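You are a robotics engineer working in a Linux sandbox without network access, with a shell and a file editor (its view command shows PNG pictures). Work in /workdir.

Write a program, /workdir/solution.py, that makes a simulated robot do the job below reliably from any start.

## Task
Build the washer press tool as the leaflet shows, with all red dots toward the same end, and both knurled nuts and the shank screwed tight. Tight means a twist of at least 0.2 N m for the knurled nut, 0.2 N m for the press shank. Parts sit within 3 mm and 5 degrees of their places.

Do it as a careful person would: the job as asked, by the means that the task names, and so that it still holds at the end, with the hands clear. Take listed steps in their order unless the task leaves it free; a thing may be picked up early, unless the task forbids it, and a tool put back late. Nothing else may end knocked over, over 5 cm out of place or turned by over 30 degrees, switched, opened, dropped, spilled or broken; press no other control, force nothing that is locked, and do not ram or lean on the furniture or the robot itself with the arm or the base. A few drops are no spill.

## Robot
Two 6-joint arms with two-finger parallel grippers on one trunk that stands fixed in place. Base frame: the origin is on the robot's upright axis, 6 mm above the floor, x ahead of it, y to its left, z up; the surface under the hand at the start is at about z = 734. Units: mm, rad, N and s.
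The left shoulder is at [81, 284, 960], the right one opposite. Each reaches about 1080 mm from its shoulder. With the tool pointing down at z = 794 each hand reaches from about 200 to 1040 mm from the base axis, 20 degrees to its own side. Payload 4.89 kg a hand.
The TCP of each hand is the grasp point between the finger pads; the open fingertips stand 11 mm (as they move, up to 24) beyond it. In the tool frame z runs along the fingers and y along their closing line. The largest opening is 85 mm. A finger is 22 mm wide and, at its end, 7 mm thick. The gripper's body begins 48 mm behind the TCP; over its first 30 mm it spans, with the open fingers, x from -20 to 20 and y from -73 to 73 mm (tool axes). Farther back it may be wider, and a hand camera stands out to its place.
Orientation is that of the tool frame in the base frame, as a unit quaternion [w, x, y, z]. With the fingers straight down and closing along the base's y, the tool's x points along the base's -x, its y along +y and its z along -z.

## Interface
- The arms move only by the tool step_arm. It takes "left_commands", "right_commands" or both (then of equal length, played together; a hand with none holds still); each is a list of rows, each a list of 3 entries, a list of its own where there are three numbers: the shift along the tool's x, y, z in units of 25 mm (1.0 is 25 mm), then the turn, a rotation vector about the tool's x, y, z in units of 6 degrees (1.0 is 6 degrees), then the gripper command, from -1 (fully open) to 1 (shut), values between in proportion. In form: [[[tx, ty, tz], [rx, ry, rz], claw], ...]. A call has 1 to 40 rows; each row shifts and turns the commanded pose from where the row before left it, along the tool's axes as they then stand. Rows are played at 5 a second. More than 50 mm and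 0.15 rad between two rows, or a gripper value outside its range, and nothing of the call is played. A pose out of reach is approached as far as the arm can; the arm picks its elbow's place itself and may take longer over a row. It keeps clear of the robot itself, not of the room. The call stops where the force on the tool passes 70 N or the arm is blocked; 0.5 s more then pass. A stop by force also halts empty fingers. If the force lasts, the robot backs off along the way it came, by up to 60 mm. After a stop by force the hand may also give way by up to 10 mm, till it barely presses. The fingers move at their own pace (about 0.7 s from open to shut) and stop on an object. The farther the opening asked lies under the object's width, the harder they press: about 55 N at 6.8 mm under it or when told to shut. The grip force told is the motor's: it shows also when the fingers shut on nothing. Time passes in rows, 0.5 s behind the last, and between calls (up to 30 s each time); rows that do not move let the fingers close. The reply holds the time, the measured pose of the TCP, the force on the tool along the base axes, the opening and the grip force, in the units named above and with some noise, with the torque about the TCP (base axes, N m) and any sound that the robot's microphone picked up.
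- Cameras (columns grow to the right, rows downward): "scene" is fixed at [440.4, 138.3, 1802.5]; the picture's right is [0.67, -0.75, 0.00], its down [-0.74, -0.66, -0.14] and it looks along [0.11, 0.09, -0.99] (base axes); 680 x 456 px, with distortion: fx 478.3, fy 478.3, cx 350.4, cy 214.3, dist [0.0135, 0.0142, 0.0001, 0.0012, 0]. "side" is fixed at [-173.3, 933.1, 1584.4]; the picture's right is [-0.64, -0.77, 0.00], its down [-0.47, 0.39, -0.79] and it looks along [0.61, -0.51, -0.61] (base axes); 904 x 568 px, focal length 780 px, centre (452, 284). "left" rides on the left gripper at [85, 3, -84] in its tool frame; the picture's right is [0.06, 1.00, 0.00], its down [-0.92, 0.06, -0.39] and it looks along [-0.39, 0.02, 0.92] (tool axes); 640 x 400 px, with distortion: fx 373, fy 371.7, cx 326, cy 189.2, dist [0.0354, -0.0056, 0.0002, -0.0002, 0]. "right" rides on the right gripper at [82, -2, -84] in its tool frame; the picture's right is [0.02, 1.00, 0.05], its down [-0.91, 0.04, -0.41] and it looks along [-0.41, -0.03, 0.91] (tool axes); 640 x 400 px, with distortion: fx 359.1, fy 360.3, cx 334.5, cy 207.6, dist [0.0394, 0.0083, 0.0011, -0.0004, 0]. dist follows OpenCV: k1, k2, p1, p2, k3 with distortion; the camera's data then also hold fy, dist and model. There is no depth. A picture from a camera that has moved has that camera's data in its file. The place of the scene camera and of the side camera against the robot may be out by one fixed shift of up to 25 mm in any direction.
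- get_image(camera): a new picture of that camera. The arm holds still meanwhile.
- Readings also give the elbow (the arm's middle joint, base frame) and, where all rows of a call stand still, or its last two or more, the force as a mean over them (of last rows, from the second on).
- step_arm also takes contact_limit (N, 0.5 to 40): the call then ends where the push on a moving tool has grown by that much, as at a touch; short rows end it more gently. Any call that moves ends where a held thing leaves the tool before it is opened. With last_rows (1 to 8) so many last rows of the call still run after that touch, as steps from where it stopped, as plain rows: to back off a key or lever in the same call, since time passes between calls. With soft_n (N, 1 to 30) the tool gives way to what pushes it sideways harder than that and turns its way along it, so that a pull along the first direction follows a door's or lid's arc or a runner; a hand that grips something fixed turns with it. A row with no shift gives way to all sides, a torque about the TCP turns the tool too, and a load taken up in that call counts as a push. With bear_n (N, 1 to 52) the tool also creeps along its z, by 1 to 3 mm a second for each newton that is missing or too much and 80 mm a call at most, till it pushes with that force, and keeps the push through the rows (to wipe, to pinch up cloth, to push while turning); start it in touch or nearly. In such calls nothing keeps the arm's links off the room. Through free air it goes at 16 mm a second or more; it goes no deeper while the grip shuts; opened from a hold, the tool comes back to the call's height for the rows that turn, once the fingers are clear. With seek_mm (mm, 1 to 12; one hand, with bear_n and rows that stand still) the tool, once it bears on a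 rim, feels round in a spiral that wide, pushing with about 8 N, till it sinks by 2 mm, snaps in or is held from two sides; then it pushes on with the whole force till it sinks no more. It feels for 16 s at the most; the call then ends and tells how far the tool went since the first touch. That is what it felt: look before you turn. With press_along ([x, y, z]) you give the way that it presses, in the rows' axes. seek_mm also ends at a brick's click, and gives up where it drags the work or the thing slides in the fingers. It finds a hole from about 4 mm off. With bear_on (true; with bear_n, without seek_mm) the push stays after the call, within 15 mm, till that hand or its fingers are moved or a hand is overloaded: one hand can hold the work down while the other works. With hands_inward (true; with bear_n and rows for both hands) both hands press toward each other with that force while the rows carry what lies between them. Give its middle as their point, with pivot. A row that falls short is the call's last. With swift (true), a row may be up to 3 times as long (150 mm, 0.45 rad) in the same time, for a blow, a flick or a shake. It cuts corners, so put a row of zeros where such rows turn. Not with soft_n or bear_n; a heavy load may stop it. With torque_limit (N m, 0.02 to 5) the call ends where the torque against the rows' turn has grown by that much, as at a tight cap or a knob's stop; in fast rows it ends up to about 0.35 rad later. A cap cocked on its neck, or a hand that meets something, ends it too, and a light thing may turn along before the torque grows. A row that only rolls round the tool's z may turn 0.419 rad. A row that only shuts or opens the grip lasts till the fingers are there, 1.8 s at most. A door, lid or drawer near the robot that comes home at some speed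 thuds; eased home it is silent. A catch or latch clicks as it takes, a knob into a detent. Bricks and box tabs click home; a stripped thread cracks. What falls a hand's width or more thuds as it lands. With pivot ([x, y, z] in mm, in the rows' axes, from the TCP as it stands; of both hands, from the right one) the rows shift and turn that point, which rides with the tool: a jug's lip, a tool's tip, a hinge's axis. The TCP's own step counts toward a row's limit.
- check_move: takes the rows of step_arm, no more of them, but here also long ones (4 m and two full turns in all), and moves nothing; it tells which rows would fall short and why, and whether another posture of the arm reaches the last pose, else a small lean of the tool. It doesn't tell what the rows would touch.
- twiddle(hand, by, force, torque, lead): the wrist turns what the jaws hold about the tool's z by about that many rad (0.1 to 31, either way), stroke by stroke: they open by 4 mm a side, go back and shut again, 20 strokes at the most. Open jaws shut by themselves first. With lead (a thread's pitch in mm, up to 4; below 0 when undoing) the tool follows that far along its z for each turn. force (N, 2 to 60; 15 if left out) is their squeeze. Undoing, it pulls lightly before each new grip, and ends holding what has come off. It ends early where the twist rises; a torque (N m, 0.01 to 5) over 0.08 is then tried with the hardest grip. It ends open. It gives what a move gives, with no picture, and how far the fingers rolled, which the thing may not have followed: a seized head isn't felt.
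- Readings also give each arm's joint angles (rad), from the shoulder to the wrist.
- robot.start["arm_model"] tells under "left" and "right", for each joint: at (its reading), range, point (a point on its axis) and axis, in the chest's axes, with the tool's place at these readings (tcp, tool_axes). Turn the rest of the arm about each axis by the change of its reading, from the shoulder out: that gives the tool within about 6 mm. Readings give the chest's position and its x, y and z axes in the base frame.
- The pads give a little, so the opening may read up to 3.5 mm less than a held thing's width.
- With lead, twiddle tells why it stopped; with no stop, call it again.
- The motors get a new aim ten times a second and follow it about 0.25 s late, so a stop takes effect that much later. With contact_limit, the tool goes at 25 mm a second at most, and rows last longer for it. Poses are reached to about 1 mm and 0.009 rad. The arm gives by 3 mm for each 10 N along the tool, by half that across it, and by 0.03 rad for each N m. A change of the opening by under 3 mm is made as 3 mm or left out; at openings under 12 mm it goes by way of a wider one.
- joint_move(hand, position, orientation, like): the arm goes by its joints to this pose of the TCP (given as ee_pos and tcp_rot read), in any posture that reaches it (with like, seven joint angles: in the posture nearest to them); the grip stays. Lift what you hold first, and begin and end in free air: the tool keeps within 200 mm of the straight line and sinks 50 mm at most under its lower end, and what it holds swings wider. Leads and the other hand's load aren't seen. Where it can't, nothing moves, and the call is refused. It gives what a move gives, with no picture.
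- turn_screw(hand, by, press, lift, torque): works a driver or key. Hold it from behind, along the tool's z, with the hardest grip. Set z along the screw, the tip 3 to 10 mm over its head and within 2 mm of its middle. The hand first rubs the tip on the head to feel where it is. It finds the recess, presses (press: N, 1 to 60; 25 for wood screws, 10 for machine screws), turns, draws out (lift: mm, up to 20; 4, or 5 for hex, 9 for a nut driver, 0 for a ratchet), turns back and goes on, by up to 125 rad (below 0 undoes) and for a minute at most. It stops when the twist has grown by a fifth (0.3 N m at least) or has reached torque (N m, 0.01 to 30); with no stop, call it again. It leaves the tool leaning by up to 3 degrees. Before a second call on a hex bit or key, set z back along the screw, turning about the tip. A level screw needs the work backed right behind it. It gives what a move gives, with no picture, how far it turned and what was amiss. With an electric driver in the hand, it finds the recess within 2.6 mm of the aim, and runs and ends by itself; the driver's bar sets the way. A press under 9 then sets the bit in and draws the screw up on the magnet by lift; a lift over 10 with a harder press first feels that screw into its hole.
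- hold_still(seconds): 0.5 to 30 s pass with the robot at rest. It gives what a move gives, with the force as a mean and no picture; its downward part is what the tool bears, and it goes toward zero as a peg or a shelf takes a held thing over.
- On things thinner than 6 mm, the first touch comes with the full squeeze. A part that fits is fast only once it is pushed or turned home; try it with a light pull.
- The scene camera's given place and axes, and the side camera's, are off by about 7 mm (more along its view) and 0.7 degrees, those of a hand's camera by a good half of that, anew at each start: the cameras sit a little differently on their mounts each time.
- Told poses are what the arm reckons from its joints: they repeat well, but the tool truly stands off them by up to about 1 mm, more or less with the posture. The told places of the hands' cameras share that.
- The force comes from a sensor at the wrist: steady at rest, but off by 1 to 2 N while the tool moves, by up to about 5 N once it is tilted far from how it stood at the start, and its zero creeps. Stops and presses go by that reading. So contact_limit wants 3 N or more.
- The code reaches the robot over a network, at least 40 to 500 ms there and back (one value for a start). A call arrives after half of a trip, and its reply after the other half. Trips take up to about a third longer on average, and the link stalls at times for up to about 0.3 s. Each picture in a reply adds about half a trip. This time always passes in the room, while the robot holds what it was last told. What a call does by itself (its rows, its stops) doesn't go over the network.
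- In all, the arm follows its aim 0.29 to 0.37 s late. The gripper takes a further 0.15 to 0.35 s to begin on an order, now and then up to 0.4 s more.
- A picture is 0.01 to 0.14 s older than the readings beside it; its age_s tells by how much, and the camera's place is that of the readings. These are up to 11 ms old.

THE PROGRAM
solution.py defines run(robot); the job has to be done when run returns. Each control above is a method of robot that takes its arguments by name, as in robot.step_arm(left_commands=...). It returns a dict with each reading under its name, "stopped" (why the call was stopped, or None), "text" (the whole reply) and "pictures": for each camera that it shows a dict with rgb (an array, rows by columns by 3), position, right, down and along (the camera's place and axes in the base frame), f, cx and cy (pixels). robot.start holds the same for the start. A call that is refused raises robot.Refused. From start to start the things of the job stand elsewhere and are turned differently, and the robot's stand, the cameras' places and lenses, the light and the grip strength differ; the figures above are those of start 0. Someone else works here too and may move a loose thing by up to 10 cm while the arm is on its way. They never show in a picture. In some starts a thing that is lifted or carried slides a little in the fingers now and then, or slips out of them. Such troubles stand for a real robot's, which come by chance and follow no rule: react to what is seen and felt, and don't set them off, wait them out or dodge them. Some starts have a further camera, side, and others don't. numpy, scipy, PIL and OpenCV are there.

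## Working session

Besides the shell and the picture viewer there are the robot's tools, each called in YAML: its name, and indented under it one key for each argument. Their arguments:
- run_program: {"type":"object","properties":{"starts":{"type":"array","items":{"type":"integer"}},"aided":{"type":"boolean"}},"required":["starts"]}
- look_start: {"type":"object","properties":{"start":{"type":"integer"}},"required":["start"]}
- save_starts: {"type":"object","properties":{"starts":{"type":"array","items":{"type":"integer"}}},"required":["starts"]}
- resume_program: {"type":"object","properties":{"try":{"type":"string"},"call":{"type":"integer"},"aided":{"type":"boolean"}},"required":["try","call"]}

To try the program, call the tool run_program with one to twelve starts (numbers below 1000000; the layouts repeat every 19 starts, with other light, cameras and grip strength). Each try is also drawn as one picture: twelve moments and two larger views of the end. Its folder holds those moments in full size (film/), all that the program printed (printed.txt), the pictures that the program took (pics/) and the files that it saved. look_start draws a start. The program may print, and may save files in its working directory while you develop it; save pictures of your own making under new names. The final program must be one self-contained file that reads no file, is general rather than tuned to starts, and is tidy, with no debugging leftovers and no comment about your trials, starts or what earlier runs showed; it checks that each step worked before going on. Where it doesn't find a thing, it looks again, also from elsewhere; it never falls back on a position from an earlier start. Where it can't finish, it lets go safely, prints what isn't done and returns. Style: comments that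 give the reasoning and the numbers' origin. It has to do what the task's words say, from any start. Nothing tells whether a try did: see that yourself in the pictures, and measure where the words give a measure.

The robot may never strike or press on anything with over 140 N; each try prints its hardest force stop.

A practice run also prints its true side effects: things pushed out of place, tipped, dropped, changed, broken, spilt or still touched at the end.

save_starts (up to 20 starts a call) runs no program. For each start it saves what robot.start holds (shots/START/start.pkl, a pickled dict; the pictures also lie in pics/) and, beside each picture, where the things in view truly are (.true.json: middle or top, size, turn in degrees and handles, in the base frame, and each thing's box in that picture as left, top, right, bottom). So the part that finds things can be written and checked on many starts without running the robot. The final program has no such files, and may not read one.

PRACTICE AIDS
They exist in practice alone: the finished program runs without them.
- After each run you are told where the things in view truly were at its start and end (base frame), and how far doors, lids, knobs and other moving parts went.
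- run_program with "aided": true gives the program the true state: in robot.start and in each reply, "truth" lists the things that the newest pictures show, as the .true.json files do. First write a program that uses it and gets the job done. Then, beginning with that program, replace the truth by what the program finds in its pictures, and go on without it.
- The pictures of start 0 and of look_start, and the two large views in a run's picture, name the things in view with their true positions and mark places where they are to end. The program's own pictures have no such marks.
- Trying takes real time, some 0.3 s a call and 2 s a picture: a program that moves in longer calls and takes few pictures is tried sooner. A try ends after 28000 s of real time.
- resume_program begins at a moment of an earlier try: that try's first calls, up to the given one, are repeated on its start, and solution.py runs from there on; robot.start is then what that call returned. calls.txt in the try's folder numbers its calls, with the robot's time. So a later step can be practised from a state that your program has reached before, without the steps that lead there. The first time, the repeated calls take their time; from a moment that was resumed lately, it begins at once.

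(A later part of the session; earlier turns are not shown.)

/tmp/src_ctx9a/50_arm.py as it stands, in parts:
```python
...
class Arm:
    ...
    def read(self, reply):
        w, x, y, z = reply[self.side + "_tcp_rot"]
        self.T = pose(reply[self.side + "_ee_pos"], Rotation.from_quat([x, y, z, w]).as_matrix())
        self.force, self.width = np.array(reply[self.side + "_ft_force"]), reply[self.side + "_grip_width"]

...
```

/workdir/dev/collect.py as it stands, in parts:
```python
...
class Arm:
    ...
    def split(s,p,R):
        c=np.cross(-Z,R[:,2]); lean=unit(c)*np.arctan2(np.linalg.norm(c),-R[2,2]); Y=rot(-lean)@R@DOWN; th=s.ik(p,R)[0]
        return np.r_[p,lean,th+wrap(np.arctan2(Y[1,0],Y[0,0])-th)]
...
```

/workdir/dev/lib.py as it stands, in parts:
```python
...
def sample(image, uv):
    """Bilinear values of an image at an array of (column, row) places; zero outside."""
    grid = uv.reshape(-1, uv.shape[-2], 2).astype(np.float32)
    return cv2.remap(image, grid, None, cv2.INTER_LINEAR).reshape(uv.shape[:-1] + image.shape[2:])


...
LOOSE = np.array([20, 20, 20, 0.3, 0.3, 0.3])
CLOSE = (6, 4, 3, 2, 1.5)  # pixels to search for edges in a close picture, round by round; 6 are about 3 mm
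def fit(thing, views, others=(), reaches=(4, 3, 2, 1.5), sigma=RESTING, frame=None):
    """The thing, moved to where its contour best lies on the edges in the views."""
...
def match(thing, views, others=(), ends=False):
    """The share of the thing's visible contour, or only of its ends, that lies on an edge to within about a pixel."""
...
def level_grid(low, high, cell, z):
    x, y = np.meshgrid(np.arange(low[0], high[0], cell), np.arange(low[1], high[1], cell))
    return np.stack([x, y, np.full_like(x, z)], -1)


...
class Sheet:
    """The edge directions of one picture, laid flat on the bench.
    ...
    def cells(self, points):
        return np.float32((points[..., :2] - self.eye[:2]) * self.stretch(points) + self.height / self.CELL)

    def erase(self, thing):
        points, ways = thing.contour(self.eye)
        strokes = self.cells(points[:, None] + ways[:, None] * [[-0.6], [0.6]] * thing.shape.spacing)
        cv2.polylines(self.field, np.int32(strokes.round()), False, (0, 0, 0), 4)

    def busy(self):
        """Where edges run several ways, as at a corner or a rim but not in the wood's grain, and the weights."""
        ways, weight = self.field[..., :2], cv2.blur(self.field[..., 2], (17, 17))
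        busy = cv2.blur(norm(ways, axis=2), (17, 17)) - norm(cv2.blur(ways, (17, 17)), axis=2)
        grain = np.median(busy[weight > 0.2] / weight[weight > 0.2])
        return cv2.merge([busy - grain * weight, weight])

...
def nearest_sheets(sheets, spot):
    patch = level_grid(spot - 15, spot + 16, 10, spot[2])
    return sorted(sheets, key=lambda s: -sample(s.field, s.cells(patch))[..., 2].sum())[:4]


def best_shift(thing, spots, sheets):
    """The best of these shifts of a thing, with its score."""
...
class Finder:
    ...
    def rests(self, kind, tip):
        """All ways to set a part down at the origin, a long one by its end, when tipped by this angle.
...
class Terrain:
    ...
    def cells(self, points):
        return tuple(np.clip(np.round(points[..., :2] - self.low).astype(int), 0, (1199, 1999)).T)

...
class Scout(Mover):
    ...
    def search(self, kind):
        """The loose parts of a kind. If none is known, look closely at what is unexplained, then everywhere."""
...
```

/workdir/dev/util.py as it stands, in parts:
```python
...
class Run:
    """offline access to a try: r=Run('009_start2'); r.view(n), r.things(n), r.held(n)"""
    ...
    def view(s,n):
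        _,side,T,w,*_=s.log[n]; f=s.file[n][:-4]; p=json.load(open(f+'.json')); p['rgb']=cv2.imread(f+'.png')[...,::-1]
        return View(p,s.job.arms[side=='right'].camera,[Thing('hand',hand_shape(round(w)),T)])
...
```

View /workdir/dev/a.jpg

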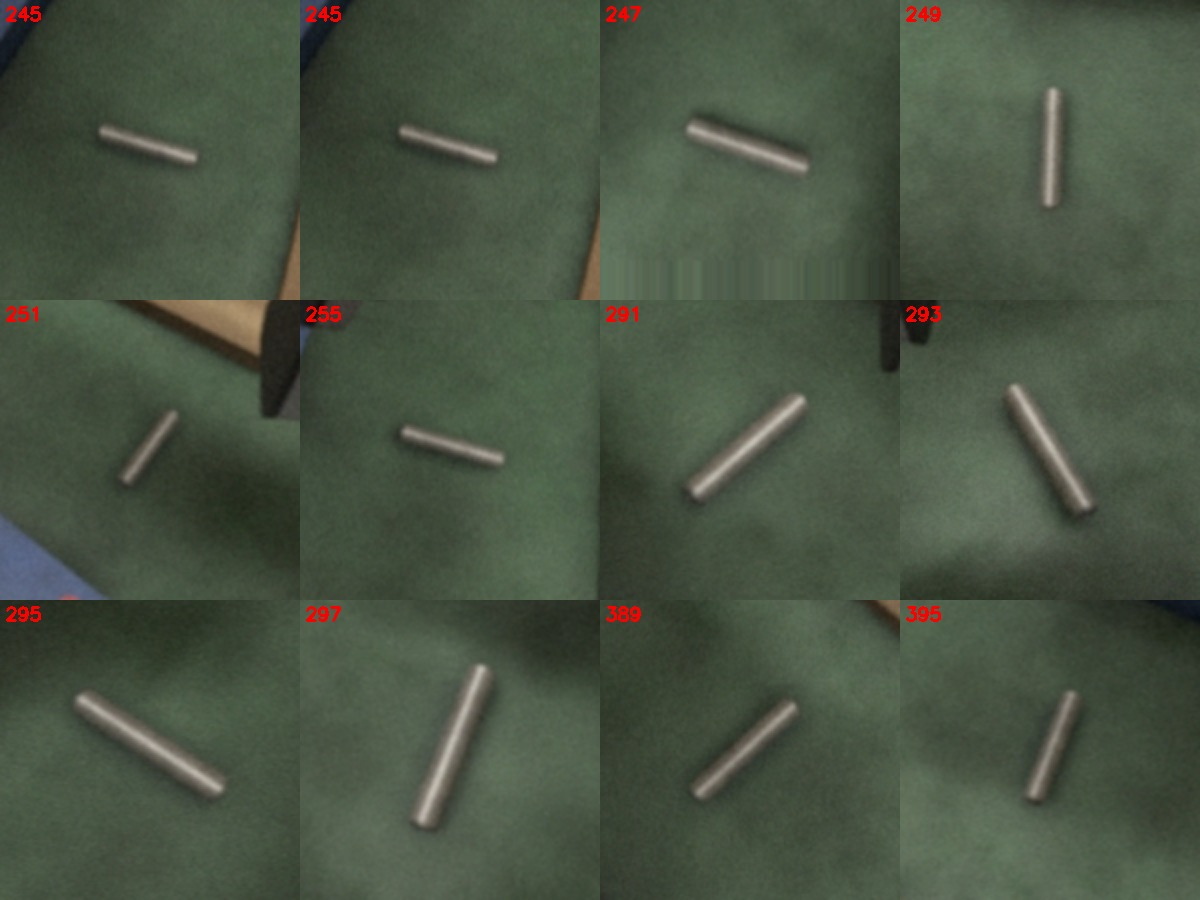

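```bash
cd /workdir/dev && cat ../src/35_bench.py && cat > t.py <<'E'
from util import *
import lib
lib.note=lambda *a:print(*a)
r=Run('032_start98',0); W=r.W
for ns in ([245,247,249,251,253,255],[291,293,295,297]):
    V=[r.view(n) for n in ns]; S=[Sheet(v,W.level) for v in V]
    for t,s in product(W.things,S): s.erase(t)
    maps=[s.busy() for s in S]; c=np.array([685,-99,W.level])
    sp=level_grid(c-30,c+30,4.5,W.level)
    tot=sum(sample(m,s.cells(sp+8*Z)) for s,m in zip(S,maps)); print((100*tot[...,0]/(tot[...,1]+.3)).astype(int))
    tile=level_grid(c-30,c+30,1.5,W.level).reshape(-1,3)
    sc,t=max((best_shift(t,tile,nearest_sheets(S,c)) for t in W.rests('dowel',np.pi/2)),key=lambda f:f[0]); print(sc,t.centre,t.axis)
    t=fit(t,V,W.things,CLOSE[1:],LOOSE); print(t.centre,t.axis,match(t,V,W.things),match(t,V,W.things,True),W.level)
E
OMP_NUM_THREADS=1 python3 t.py
```

```text
# ---------------------------------------------------------------------------
# Large surfaces, found by their colour
# ---------------------------------------------------------------------------

def level_grid(low, high, cell, z):
    x, y = np.meshgrid(np.arange(low[0], high[0], cell), np.arange(low[1], high[1], cell))
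    return np.stack([x, y, np.full_like(x, z)], -1)


def census(views, grid, vote):
    """For each grid point the mean vote of the colours it has in the views that see it."""
    total, count = 0, 0.01
    for view in views:
        colour, seen = view.laid_on(grid)
        total, count = total + vote(colour) * seen, count + seen
    return total / count


def best_run(values):
    """Start and end of the stretch with the largest sum."""
    sums = np.r_[0, np.cumsum(values)]
    end = (sums - np.minimum.accumulate(sums)).argmax()
    return end - sums[end::-1].argmin(), end


def best_rectangle(grid, votes, across):
    """Pose, length and width of the rectangle that holds the most votes, around their densest patch.

    Whatever lies on a surface can vote zero, and then doesn't disturb its outline.
    """
    cell = grid[0, 1, 0] - grid[0, 0, 0]
    dense = cv2.blur(votes, (int(across / 3 / cell),) * 2, borderType=cv2.BORDER_CONSTANT)
    seed = grid.reshape(-1, 3)[dense.argmax()]
    near = (norm(grid - seed, axis=2) < across) & (votes != 0)
    points, votes, n = (grid[near] - seed) / cell, votes[near], int(across / cell) + 2
    found = []
    for angle in np.radians(np.arange(-45, 45, 0.5)):
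        i, j = (np.round(points @ rot(angle * Z)[:, :2]).astype(int) + n).T
        table = np.bincount(i * 2 * n + j, votes, 4 * n * n).reshape(2 * n, 2 * n)
        c, d = n - n // 5, n + n // 5
        for _ in range(3):
            a, b = best_run(table[:, c:d].sum(1))
            c, d = best_run(table[a:b].sum(0))
        middle = rot(angle * Z) @ [(a + b - 1) / 2 - n, (c + d - 1) / 2 - n, 0]
        T = pose(seed + cell * middle, rot(angle * Z))
        found.append((table[a:b, c:d].sum(), T, cell * (b - a), cell * (d - c)))
    return max(found, key=lambda f: f[0])[1:]


def find_bolster(views, low, high, level):
    """The bolster's pose to within about a centimetre, from its blue top and its red dot."""
    shape = KIT["bolster"][1]
    grid = level_grid(low, high, 3.0, level + shape.dot[2])
    T, length, width = best_rectangle(grid, census(views, grid, lambda c: 2.0 * is_blue(c) - 1), 200)
    if not (min(length, width) > 75 and 140 < max(length, width) < 240):
        return None
    T = T @ pose(-shape.dot[2] * Z, rot((width > length) * np.pi / 2 * Z))
    return right_way_round(Thing("bolster", shape, T), views)


def right_way_round(bolster, views):
    """The bolster as it is or turned end for end, whichever has more red where its dot should be."""
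    def redness(T):
        dot = apply(T, bolster.shape.dot[:3])
        return census(views, level_grid(dot - 22, dot + 22, 2.0, dot[2]), is_red).sum()

    return bolster.at(max(bolster.T, bolster.T @ pose(axes=rot(np.pi * Z)), key=redness))


def find_bench(view, around):
    """The bench's top as a slab with its x pointing away from the robot."""
    grid = level_grid(around - 800, around + 800, 5.0, around[2])
    T, depth, length = best_rectangle(grid, census([view], grid, lambda c: 1.5 * is_mat(c) - 0.5), 1200)
    return Thing("bench", Shape([(0, 0, -40, 0, depth, length)]), T)


def find_leaflet(view, bench, around):
    """The leaflet on its stand, from the sharpest step to paper behind the bolster: its lower edge."""
    grid = level_grid(around - 600, around + 600, 3.0, around[2])
    paper = np.uint8(census([view], grid, is_paper) > 0.5)
    paper = cv2.morphologyEx(paper, cv2.MORPH_CLOSE, np.ones((3, 3)))
    points = grid[(paper > 0) & ((grid - around) @ bench.T[:3, 0] > 60)] - around
    found = []
    for angle in heading(bench.T[:3, 0]) + np.arange(-0.7, 0.7, 0.01):
        depth = points @ rot(angle * Z)[:, 0]
        counts = np.histogram(depth, np.arange(0, 700, 3))[0]
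        step = np.convolve(counts, [1, 1, 1, -1, -1, -1], "same")
        found.append((step.max(), angle, 3.0 * step.argmax()))
    sharpness, angle, depth = max(found)
    if sharpness < 120:  # less than 12 cm of edge
        return None
    T = pose(around, rot(angle * Z)) @ pose(depth * X)
    strip = local(T, points + around)
    counts, along = np.histogram(strip[np.abs(strip[:, 0] - 6) < 6, 1], np.arange(-600, 600, 9))
    ends = along[list(best_run(np.where(counts > 3, 1, -4)))]
    return Thing("leaflet", Shape([(80, ends.mean(), 0, 330, 160, np.ptp(ends) + 20)]), T @ pose(axes=rot(0.4 * Y)))


def find_boards(views, bench, low, high, thickness):
    grid = level_grid(low, high, 2.0, bench.T[2, 3] + thickness)
    votes = census(views, grid, lambda c: 1.0 * is_wood(c) - is_mat(c))
    votes[bench.distance(grid - (thickness + 20) * Z) > -8] = -1  # the floor is brown too
    boards = []
    for _ in range(2):
        T, length, width = best_rectangle(grid, votes, 300)
        if min(length, width) > 120:
            boards.append(Thing("board", Shape([(0, 0, -thickness, 0, length, width)]), T))
            votes[boards[-1].distance(grid) < 10] = -1
    return boards


[[ 0  0  0  0  0  0  2  3  3  2  0  0  0  0]
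 [ 0  0  0  0  0  2  7  8  9  9  2  0  0  0]
 [ 0  0  0  0  1  2  6  7  8  8  4  1  0  0]
 [ 0  0  0  1  1  1  5  6  6  7  3  1  0  0]
 [ 1  0  1  1  0  0  1  2  2  4  2  0  0  0]
 [ 1  0  1  0  0 -2 -4 -5 -4 -2 -1  0  0  0]
 [ 1  1  1  0 -1 -3 -5 -5 -4 -3 -1  0  0  0]
 [ 1  1  1  0 -2 -3 -5 -5 -4 -3 -1 -1 -1 -1]
 [ 1  1  1  0 -1 -3 -5 -5 -4 -3 -2 -1 -1 -1]
 [ 1  1  2  1  0 -3 -4 -5 -3 -2 -1 -1 -1 -1]
 [ 1  1  2  3  6  5  4  3  1 -1 -1 -1 -1 -1]
 [ 0  1  3  4 10  9  9  7  3  0 -1  0 -1 -1]
 [ 0  1  3  6 12 12 11 10  5  0  0  0  0  0]
 [ 0  1  2  6 12 14 13 11  5  1  0  0  0  0]]
0.6186017917102723 [685.67 -97.95 735.96] [-0.17  0.99  0.  ]
[684.58 -98.01 735.22] [-0.16  0.99 -0.02] 0.3459530635028813 0.5251733105001927 732.4227611705139
[[ 0  0  1  1  1  1  2  2  2  1  0  0  0  1]
 [ 0  0  0  1  1  2  7  9  9  9  3  0  0  0]
 [ 0  0  0  0  0  1  5  6  7  7  3  0  0  0]
 [ 0  0  0  0  0  0  4  5  6  7  3  0  0  0]
 [ 0  0  0  0 -1 -1  0  1  2  3  2  0  0  0]
 [ 0  0  0  0 -2 -3 -5 -5 -4 -2 -1  0  0  0]
 [ 0  0  0 -1 -2 -3 -5 -5 -4 -2 -1  0  0  0]
 [ 0  0  0  0 -2 -3 -5 -5 -3 -1  0  0 -1  0]
 [ 0  0  0  0  0 -3 -5 -4 -3 -1  0  0  0  0]
 [ 0  0  0  1  0 -2 -4 -4 -2  0  0  0  0  0]
 [ 0  0  0  3  7  5  4  5  4  2  2  0  0  0]
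 [ 0  0  2  5 13 13 12 13 11  9  4  1  0  0]
 [ 0  0  1  6 13 16 16 19 16 11  6  1  0  0]
 [ 0  0  1  5 11 14 15 16 12  8  4  1  0  1]]
0.5988617161549382 [685.67 -97.95 735.96] [-0.17  0.99  0.  ]
[685.57 -97.97 735.58] [-0.17  0.98  0.01] 0.37560021764623747 0.5809147744069925 732.4227611705139
```

```bash
cd /workdir/dev; cat > drops2.py <<'E'
import glob,re,numpy as np
def vec(s): return np.array(re.search(r'\[(.*?)\]',s)[1].split(),float)
out=[]
for d in sorted(glob.glob('/workdir/runs/0*')):
    try: L=open(d+'/log.txt').read().split('\n')
    except: continue
    for i,l in enumerate(L):
        if 'MISHAP' in l and ('left the tool' in l or 'slipped out' in l):
            tk=[x for x in L[:i] if ' take ' in x][-1:] or ['']
            kind=re.search(r'take (.*?) (left|right)',tk[0]); kind=kind[1] if kind else '?'
            if 'plate' in kind or 'guide' in kind: continue
            S=F=None; end=''
            for x in L[i+1:]:
                if 'searched near' in x and S is None: S=vec(x)
                if 'found '+kind in x and F is None: F=vec(x)
                if 'saved' in x and F is not None or 'GAVE' in x: end=x.split(' ',2)[2][:30]; break
            if S is None: continue
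            out.append((S[2],d[-11:],kind,'forced' if 'forced' in l else 'NATURAL',F is not None and round(np.linalg.norm((F-S)[:2])),end if 'GAVE' in end else ''))
for o in sorted(out): print(*o)
E
python3 drops2.py; cat ../src/50_arm.py
```

```text
766.45 015_start32 nut NATURAL 12 
767.59 32_start107 dowel forced 19 
772.49 032_start99 small ring forced False 
806.34 023_start93 nut NATURAL 146 GAVE UP no nut is in sight
810.25 031_start98 small ring forced 6 
811.21 31_start110 large ring forced False GAVE UP the fingers can't get 
812.92 31_start107 dowel forced 19 GAVE UP the fingers can't get 
826.52 31_start106 large ring forced False GAVE UP the fingers can't get 
830.12 032_start98 small ring forced False 
833.57 31_start110 small ring forced 0 
834.98 32_start110 large ring forced False 
834.98 32_start110 small ring forced 0 
850.55 032_start98 large ring NATURAL 10 
854.61 031_start97 pillar forced False 
854.97 31_start106 small ring forced 118 GAVE UP the fingers can't get 
856.78 32_start106 large ring forced False GAVE UP forced: slipped out
856.78 32_start106 small ring forced 0 
861.04 32_start104 dowel forced 1 
875.16 015_start32 nut NATURAL 110 
876.71 013_start12 nut NATURAL 4 GAVE UP the nut did not come a
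880.31 015_start34 nut NATURAL 195 GAVE UP no nut is in sight
880.68 030_start97 dowel NATURAL 2 
883.83 30_start109 small ring NATURAL 37 
883.94 31_start109 small ring NATURAL 32 
885.57 015_start29 large ring NATURAL 15 
886.83 023_start86 large ring NATURAL 49 
887.0 023_start86 nut NATURAL 44 
887.18 032_start98 dowel NATURAL False GAVE UP no dowel is in sight
887.58 /013_start5 nut NATURAL 84 
891.67 023_start89 spring NATURAL 38 
898.43 032_start99 dowel NATURAL False GAVE UP no dowel is in sight
899.21 031_start96 small ring forced 0 
900.74 015_start29 spring NATURAL 67 
901.23 015_start27 small punch NATURAL 27 
901.48 31_start109 dowel NATURAL False GAVE UP no dowel is in sight
908.77 31_start110 dowel forced 1 
908.79 031_start98 dowel forced 24 
908.84 032_start98 dowel forced 40 GAVE UP no dowel is in sight
909.09 031_start97 large ring forced 0 
909.09 31_start101 large punch forced 171 
909.3 32_start110 dowel forced 61 
910.41 032_start97 large ring forced 1 
910.71 021_start71 large punch NATURAL 12 
911.16 015_start29 large punch NATURAL 80 
911.53 032_start97 pillar forced False 
911.53 032_start97 spring forced False 
912.42 /013_start5 small punch NATURAL 50 
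913.1 32_start103 large ring forced 110 
914.11 31_start103 large ring forced 129 
915.02 31_start109 dowel forced 123 GAVE UP no dowel is in sight
916.1 015_start27 dowel NATURAL 35 
917.9 32_start100 pillar forced False GAVE UP no spring is in sight
917.9 32_start100 spring forced 232 GAVE UP no spring is in sight
924.01 031_start97 spring forced 312 
926.74 31_start109 small punch forced 143 
927.99 021_start58 large punch NATURAL False GAVE UP no large punch is in s
940.09 31_start109 pillar forced 6 
# ---------------------------------------------------------------------------
# The arms
# ---------------------------------------------------------------------------

class Mishap(Exception):
    """A step did not go as planned."""


def tip_reach(width):
    """How far the fingertips stand beyond the TCP: they swing on a 57.5 mm link, 11 mm open to 24 shut."""
    return np.sqrt(57.5 ** 2 - (width / 2 - 5.5) ** 2) - 33


@lru_cache(None)
def hand_shape(width):
    """The palm, and each finger's pad, carrier and two links at this opening, in the tool frame."""
    tip, y = tip_reach(width), width / 2
    boxes = [(0, 0, -145, -64, 75, 84)]
    for s in (-1, 1):
        boxes += [(0, s * (y + 3.8), tip - 38, tip, 22, 7.6),
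                  (0, s * (y + 11), tip - 38, tip - 17, 16, 8),
                  (0, s * (y + 17), tip - 58, tip - 36, 28, 29),
                  (0, s * (y + 8), -80, tip - 39, 39, 14)]
    return Shape(boxes)


@lru_cache(None)
def hand_points(width, opening):
    """Points all over the room that the hand and its camera take up between two openings."""
    extras = Shape([(0, 0, -100, -48, 44, 146), (0, 0, -60, tip_reach(opening) - 54, 30, 96 + 0.6 * opening),
                    (72, 0, -125, -62, 70, 56), (-55, 0, -125, -78, 44, 56)])
    points = []
    for shape in (hand_shape(width), hand_shape(opening), extras):
        for mid, half in zip(shape.mids, shape.halves):
            counts = np.ceil(2 * half / (2.5 if half[1] < 3.9 else 7)).astype(int) + 1
            grid = np.array(list(product(*(np.linspace(-1, 1, n) for n in counts))))
            points.append(mid + half * grid[np.abs(grid).max(1) == 1])
    return np.unique(np.vstack(points), axis=0)


# The room that a hand sweeps as it rolls: with its fingers, with their links and with its camera.
SWEPT = Shape([], [(0, 0, -10, 25, 70), (0, 0, -62, -10, 150), (0, 0, -140, -62, 224)])
# The underside of a wrist joint's housing, with 15 mm to spare.
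WRIST = 75 * np.array([rot(a * Z) @ rot(b * Y) @ -Z for a in np.arange(0, 6.2, 0.2) for b in np.arange(0.1, 1.6, 0.2)])


def tool_axes(yaw, lean=(0, 0, 0)):
    return rot(lean) @ rot(yaw * Z) @ DOWN


class Arm:
    """One arm with its gripper and camera. T is the measured pose and aim the commanded one."""

    def __init__(self, robot, side):
        self.robot, self.side, self.sign = robot, side, 1 if side == "left" else -1
        chest = pose(robot.start["chest position"], np.transpose(robot.start["chest axes"]))
        self.base = apply(chest, robot.start["arm_model"][side]["point"][0])
        # Beside its shoulder and high up, a hand is clear of the other arm and of the scene camera's view.
        self.parking = pose((330, 620 * self.sign, 1050), tool_axes(0.6 * self.sign))
        self.camera = Camera()
        self.read(robot.start)
        self.aim, self.opening = self.T, 85
        self.load = None  # the thing in the fingers, posed in the tool frame
        self.first_hold = self.load_match = None  # its pose and its match when it was gripped

    def read(self, reply):
        w, x, y, z = reply[self.side + "_tcp_rot"]
        self.T = pose(reply[self.side + "_ee_pos"], Rotation.from_quat([x, y, z, w]).as_matrix())
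        self.force, self.width = np.array(reply[self.side + "_ft_force"]), reply[self.side + "_grip_width"]

    def wrist(self, T):
        """The arm's heading, the middles of its three wrist joints and its last joint's angle at a tool pose.

        The arm model gives 242 mm from the TCP to the wrist, then offsets of 100 and 127 mm;
        the wrist works in a plane 134 mm beside the base axis.
        """
        last = T[:3, 3] - 242 * T[:3, 2]
        out = last - self.base
        angle = heading(out) + self.sign * np.arcsin(min(1, 134.2 / norm(out[:2])))
        aside = np.array([-np.sin(angle), np.cos(angle), 0])
        ahead = unit(np.cross(T[:3, 2], aside))
        joints = np.array([last, last - 100 * ahead, last - 100 * ahead + 127 * self.sign * aside])
        return angle, joints, np.arctan2(ahead @ T[:3, 1], -ahead @ T[:3, 0])

    def skeleton(self, T):
        """Points along the links at a tool pose: an upper arm of 425 mm, set 138 mm inward, and a forearm of 392 mm."""
        angle, joints, _ = self.wrist(T)
        aside, out = rot(angle * Z) @ Y, joints[2] - self.base
        lift = np.arccos(min(1, (425 ** 2 + out @ out - 392 ** 2) / (2 * 425 * norm(out))))
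        elbow, inward = self.base + 425 * rot(-lift * aside) @ unit(out), -138 * self.sign * aside
        corners = [self.base + inward, elbow + inward, elbow, *joints[::-1]]
        return np.linspace(corners[:-1], corners[1:], 12).reshape(-1, 3)

    def body(self, T, points):
        """These points of the hand, and points on the wrist, at a tool pose."""
        return np.vstack([apply(T, points), (self.wrist(T)[1][:, None] + WRIST).reshape(-1, 3)])

    def strain(self, T):
        """Zero for an easy pose, 1 at the limits: 806 of the arm's 817 mm, 2.9 of the last joint's 3.05 rad."""
        _, joints, roll = self.wrist(T)
        stretch = norm(joints[2] - self.base)
        return max(0, (stretch - 770) / 36, (330 - stretch) / 80, (abs(roll) - 2.3) / 0.6)

    def within_reach(self, T):
        while norm(self.wrist(T)[1][2] - self.base) > 804:
            T = shifted(T, 3 * unit((self.base - T[:3, 3]) * (1, 1, 0)))
        return T

    def line(self, start, end, step=40):
        """The rows' poses on a straight way. The hand rolls the way round that its last joint allows."""
        ends = []
        for T in (start, end):
            lean, angle = swing(-Z, T[:3, 2]), self.wrist(T)[0]
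            ends.append(np.r_[T[:3, 3], lean, angle + wrap(heading(rot(-lean) @ -T[:3, 0]) - angle)])
        way = ends[1] - ends[0]
        turn = norm(way[3:6]) + abs(way[6])
        count = int(np.ceil(max(1e-6, norm(way[:3]) / step, turn / 0.14)))
        return [pose(c[:3], tool_axes(c[6], c[3:6])) for c in np.linspace(*ends, count + 1)[1:]]

    def path(self, route, step=40):
        return [T for a, b in zip(route, route[1:]) if not np.allclose(a, b) for T in self.line(a, b, step)]

    def play(self, poses, rest=2, loaded=False, **options):
        """Pass through the poses and rest some rows. Returns why the call stopped, if it did."""
        poses = list(poses) + [poses[-1] if poses else self.aim] * rest
        for first in range(0, len(poses), 40):
            rows = []
            for T in poses[first:first + 40]:
                step, self.aim = inv(self.aim) @ T, T
                rows.append([(step[:3, 3] / 25).tolist(), (rotvec(step) / np.radians(6)).tolist(),
                             float(1 - 2 * self.opening / 85)])
            reply = self.robot.step_arm(**{self.side + "_commands": rows}, **options)
            self.read(reply)
            if reply["stopped"]:
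                break
        if reply["stopped"] or "bear_n" in options:
            self.aim = self.T
        elif not (options or loaded):
            # In free air the tool stands within about half a mm and 0.005 rad of its aim.
            turn = np.clip(rotvec(self.aim @ inv(self.T)), -0.005, 0.005)
            shift = np.clip((self.aim - self.T)[:3, 3], -0.6, 0.6)
            self.aim = pose(self.T[:3, 3] + shift, rot(turn) @ self.T[:3, :3])
        return reply["stopped"]

    def move(self, *goals, step=40):
        stopped = self.play(self.path((self.aim, *goals), step))
        if not stopped and norm(self.T[:3, 3] - goals[-1][:3, 3]) > 3:
            stopped = self.play(self.line(self.aim, goals[-1], step))
        if stopped or norm(self.T[:3, 3] - goals[-1][:3, 3]) > 5:
            raise Mishap(f"the {self.side} hand did not arrive: {stopped}")

    def settle(self, goal):
        """Move to a pose as exactly as the arm can."""
        for _ in range(3):
            self.move(goal, step=20)
            if norm(self.T[:2, 3] - goal[:2, 3]) < 0.5 and norm(rotvec(self.T @ inv(goal))) < 0.007:
                break

    def feel(self, goal, step, limit):
        """Move toward a pose until the push has grown by the limit. Returns whether it did."""
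        return bool(self.play(self.line(self.aim, goal, step), contact_limit=limit))

    def push(self, force):
        """Push straight down, giving way sideways: the arm bends outward under load, and a side force jams a pin."""
        self.play([], 8, bear_n=force, soft_n=1.5, press_along=(-self.T[2, :3]).tolist())

    def drive(self, depth, force):
        """Push down by steps until the tool has sunk this far or bears this force. Returns the force.

        Each step takes back the arm's outward bend, which would tip a pin that is barely in its hole.
        """
        start, free = self.T, self.force
        for _ in range(12):
            if (self.force - free)[2] > force or (start - self.T)[2, 3] > depth:
                break
            self.play([shifted(self.aim, (*(start - self.T)[:2, 3], -4))], loaded=True)
            note("drive", (self.T - start)[:3, 3], self.force - free)
        return (self.force - free)[2]

    def hold_down(self):
        """Feel for a top just below, and stay pushing on it with about 28 N: a leaning hand yields 0.45 mm for each."""
        if self.feel(shifted(self.aim, -16 * Z), 1.5, 5):
            self.play(self.line(self.aim, shifted(self.aim, -13 * Z), 4), loaded=True)

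    def wiggle(self, force):
        """Push down while circling by 1.5 mm, which walks a tight pin into its hole."""
        circles = [shifted(self.aim, rot(a * Z) @ (1.5 * X)) for a in np.arange(24) * np.pi / 4]
        self.play(circles + [self.aim], bear_n=force, press_along=(-self.T[2, :3]).tolist())

    def relax(self, free):
        """Give way until the force is back at its free reading. The arm yields 0.15 to 0.3 mm for each N."""
        for _ in range(4):
            push = self.force - free
            if norm(push) < 3:
                break
            self.play([shifted(self.aim, push * (0.15, 0.15, 0.3))])

    def grip(self, opening):
        self.opening = float(np.clip(opening, 0, 85))
        self.play([], rest=4)

    @property
    def hand(self):
        return Thing("hand", hand_shape(round(self.width)), self.T)

    @property
    def holding(self):
        return self.width > self.opening + 2.5

    @property
    def held(self):
        return self.load.at(self.T @ self.load.T)

    def look(self):
        return View(self.robot.get_image(camera=self.side)["pictures"][self.side], self.camera, [self.hand])
```

```bash
cd /workdir && sed -n '/^class Shape/,$p' src/10_math.py; grep -h -E "MISHAP the .* (is no longer where|has moved)" runs/*/log.txt | cut -d' ' -f4- | sort | uniq -c; cat dev/ed.py
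```

```text
class Shape:
    """A rigid body made of boxes and of rods along its z, with circles drawn on its faces.

    boxes: (x, y, bottom, top, length, width); rods: (x, y, bottom, top, diameter);
    circles (rims of holes): (x, y, z, diameter); dot: the red dot, given as a circle.
    """

    def __init__(self, boxes=(), rods=(), circles=(), dot=None):
        self.boxes = np.array(boxes, float).reshape(-1, 6)
        self.rods = np.array(rods, float).reshape(-1, 5)
        self.circles = np.array(circles, float).reshape(-1, 4)
        self.dot = None if dot is None else np.array(dot, float)
        b = np.vstack([self.boxes, self.rods[:, [0, 1, 2, 3, 4, 4]]])
        self.mids = np.c_[b[:, :2], (b[:, 2] + b[:, 3]) / 2]
        self.halves = np.c_[b[:, 4:], b[:, 3] - b[:, 2]] / 2
        low, high = (self.mids - self.halves).min(0), (self.mids + self.halves).max(0)
        self.middle, self.size = (low + high) / 2, high - low
        self.radius = norm(self.size) / 2
        self.spacing = np.clip(self.radius / 14, 1.5, 6)
        self.round = len(self.boxes) == 0
        self.squat = self.size[2] <= self.size[0]
        self.reversible = len(b) == 1 and dot is None  # the same either way up
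        self.flip = pose(self.size[2] * Z, rot(np.pi * X))

    def scaled(self, k):
        return Shape(self.boxes * k, self.rods * k, self.circles * k,
                     None if self.dot is None else self.dot * k)

    @cached_property
    def edges(self):
        """Points on all edges and their directions, at a spacing that suits the body's size."""
        points, ways = [], []
        for mid, half in zip(self.mids, self.halves[:len(self.boxes)]):
            for k, a, b in product(range(3), (-1, 1), (-1, 1)):
                n = max(1, int(2 * half[k] / self.spacing))
                line = np.c_[(np.arange(n) + 0.5) * 2 / n - 1, np.full(n, a), np.full(n, b)]
                points.append(mid + np.roll(line, k, axis=1) * half)
                ways.append(np.tile(np.eye(3)[k], (n, 1)))
        ends = self.rods - (0, 0, 0, 0, 0.7)  # a chamfered end shows at the middle of its chamfer
        circles = [*self.circles, *ends[:, [0, 1, 2, 4]], *ends[:, [0, 1, 3, 4]]]
        for x, y, z, d in circles + ([] if self.dot is None else [self.dot]):
            a = np.linspace(0, 2 * np.pi, 4 * int(np.clip(d / 2.5, 4, 8)), endpoint=False)
            points.append([x, y, z] + d / 2 * np.c_[np.cos(a), np.sin(a), 0 * a])
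            ways.append(np.c_[-np.sin(a), np.cos(a), 0 * a])
        return np.vstack(points), np.vstack(ways)

    def contour(self, eye):
        """The edges and the rods' flanks that are in sight from the eye."""
        points, ways = map(lambda a: [a], self.edges)
        for x, y, bottom, top, d in self.rods:
            to_eye = eye[:2] - (x, y)
            spread = np.arccos(min(1, d / 2 / max(norm(to_eye), 1e-6)))
            n = int(np.clip((top - bottom) / 2.5, 2, 20))
            z = bottom + (np.arange(n) + 0.5) * (top - bottom) / n
            for a in heading(to_eye) + np.array([-spread, spread]):
                points.append([x + d / 2 * np.cos(a), y + d / 2 * np.sin(a), 0] + np.outer(z, Z))
                ways.append(np.tile(Z, (n, 1)))
        points, ways = np.vstack(points), np.vstack(ways)
        seen = ~self.hides(eye, points, -0.4)
        return points[seen], ways[seen]

    def hides(self, eye, points, grow):
        """Which points the body, grown by some mm, hides from the eye."""
        return self.entry(eye, points, grow) < 1

    def entry(self, eye, points, grow):
        """At what share of the way from the eye to each point the ray enters the body, if at all."""
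        way = points - eye + 1e-9
        start = (eye - self.mids)[:, None]
        half = np.maximum(self.halves + grow, 0.01)[:, None]
        a, b = (-half - start) / way, (half - start) / way
        enter, leave = np.minimum(a, b).max(2), np.maximum(a, b).min(2)
        n = len(self.boxes)
        if len(self.rods):
            square = (way[:, :2] ** 2).sum(1)
            nearest = -(start[n:, :, :2] * way[:, :2]).sum(2) / square
            chord = nearest ** 2 - ((start[n:, :, :2] ** 2).sum(2) - half[n:, :, 0] ** 2) / square
            chord = np.sqrt(np.maximum(chord, 0))
            enter[n:], leave[n:] = np.maximum(enter[n:], nearest - chord), np.minimum(leave[n:], nearest + chord)
        return np.where((enter < leave) & (enter > 0), enter, np.inf).min(0)

    def distance(self, points):
        """Signed distance of points from the body; holes count as filled."""
        best = np.full(points.shape[:-1], np.inf)
        for k, (mid, half) in enumerate(zip(self.mids, self.halves)):
            x, y, z = (np.abs(points[..., i] - mid[i]) for i in range(3))
            if k < len(self.boxes):
                out = (x - half[0], y - half[1], z - half[2])
            else:
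                out = (np.sqrt(x * x + y * y) - half[0], z - half[2])
            outside = np.sqrt(sum(np.maximum(o, 0) ** 2 for o in out))
            best = np.minimum(best, outside + np.minimum(np.maximum.reduce(out), 0))
        return best


class Thing:
    """A shape at a pose."""

    def __init__(self, kind, shape, T):
        self.kind, self.shape, self.T = kind, shape, T

    @property
    def centre(self):
        return apply(self.T, self.shape.middle)

    @property
    def axis(self):
        return self.T[:3, 2]

    @property
    def outline(self):
        return apply(self.T, self.shape.edges[0])

    def at(self, T):
        return Thing(self.kind, self.shape, T)

    def contour(self, eye):
        points, ways = self.shape.contour(local(self.T, eye))
        return apply(self.T, points), ways @ self.T[:3, :3].T

    def distance(self, points):
        return self.shape.distance(local(self.T, points))


def around(thing):
    """Directions across a thing's z, every 10 degrees."""
    return [rot(a * thing.axis) @ thing.T[:3, 0] for a in np.radians(np.arange(0, 360, 10))]


      3 the backing plate has moved
      3 the backing plate is no longer where it was
      1 the die plate has moved
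      1 the die plate is no longer where it was
      1 the dowel has moved
      9 the dowel is no longer where it was
      1 the large punch is no longer where it was
      6 the large ring has moved
      6 the large ring is no longer where it was
      5 the nut has moved
     13 the nut is no longer where it was
      3 the punch plate is no longer where it was
      4 the shank has moved
      6 the shank is no longer where it was
      1 the small punch has moved
      1 the small ring has moved
      2 the small ring is no longer where it was
      2 the spring has moved
      4 the spring is no longer where it was
      2 the stripper plate is no longer where it was
def edit(f,*pairs):
    f='/workdir/'+f; s=open(f).read()
    for a,b in zip(pairs[::2],pairs[1::2]):
        if isinstance(a,tuple):
            i=s.index(a[0]); j=s.index(a[1],i) if a[1] else len(s); s=s[:i]+b+s[j:]
        else:
            assert s.count(a)==1,(s.count(a),a); s=s.replace(a,b)
    open(f,'w').write(s)
```

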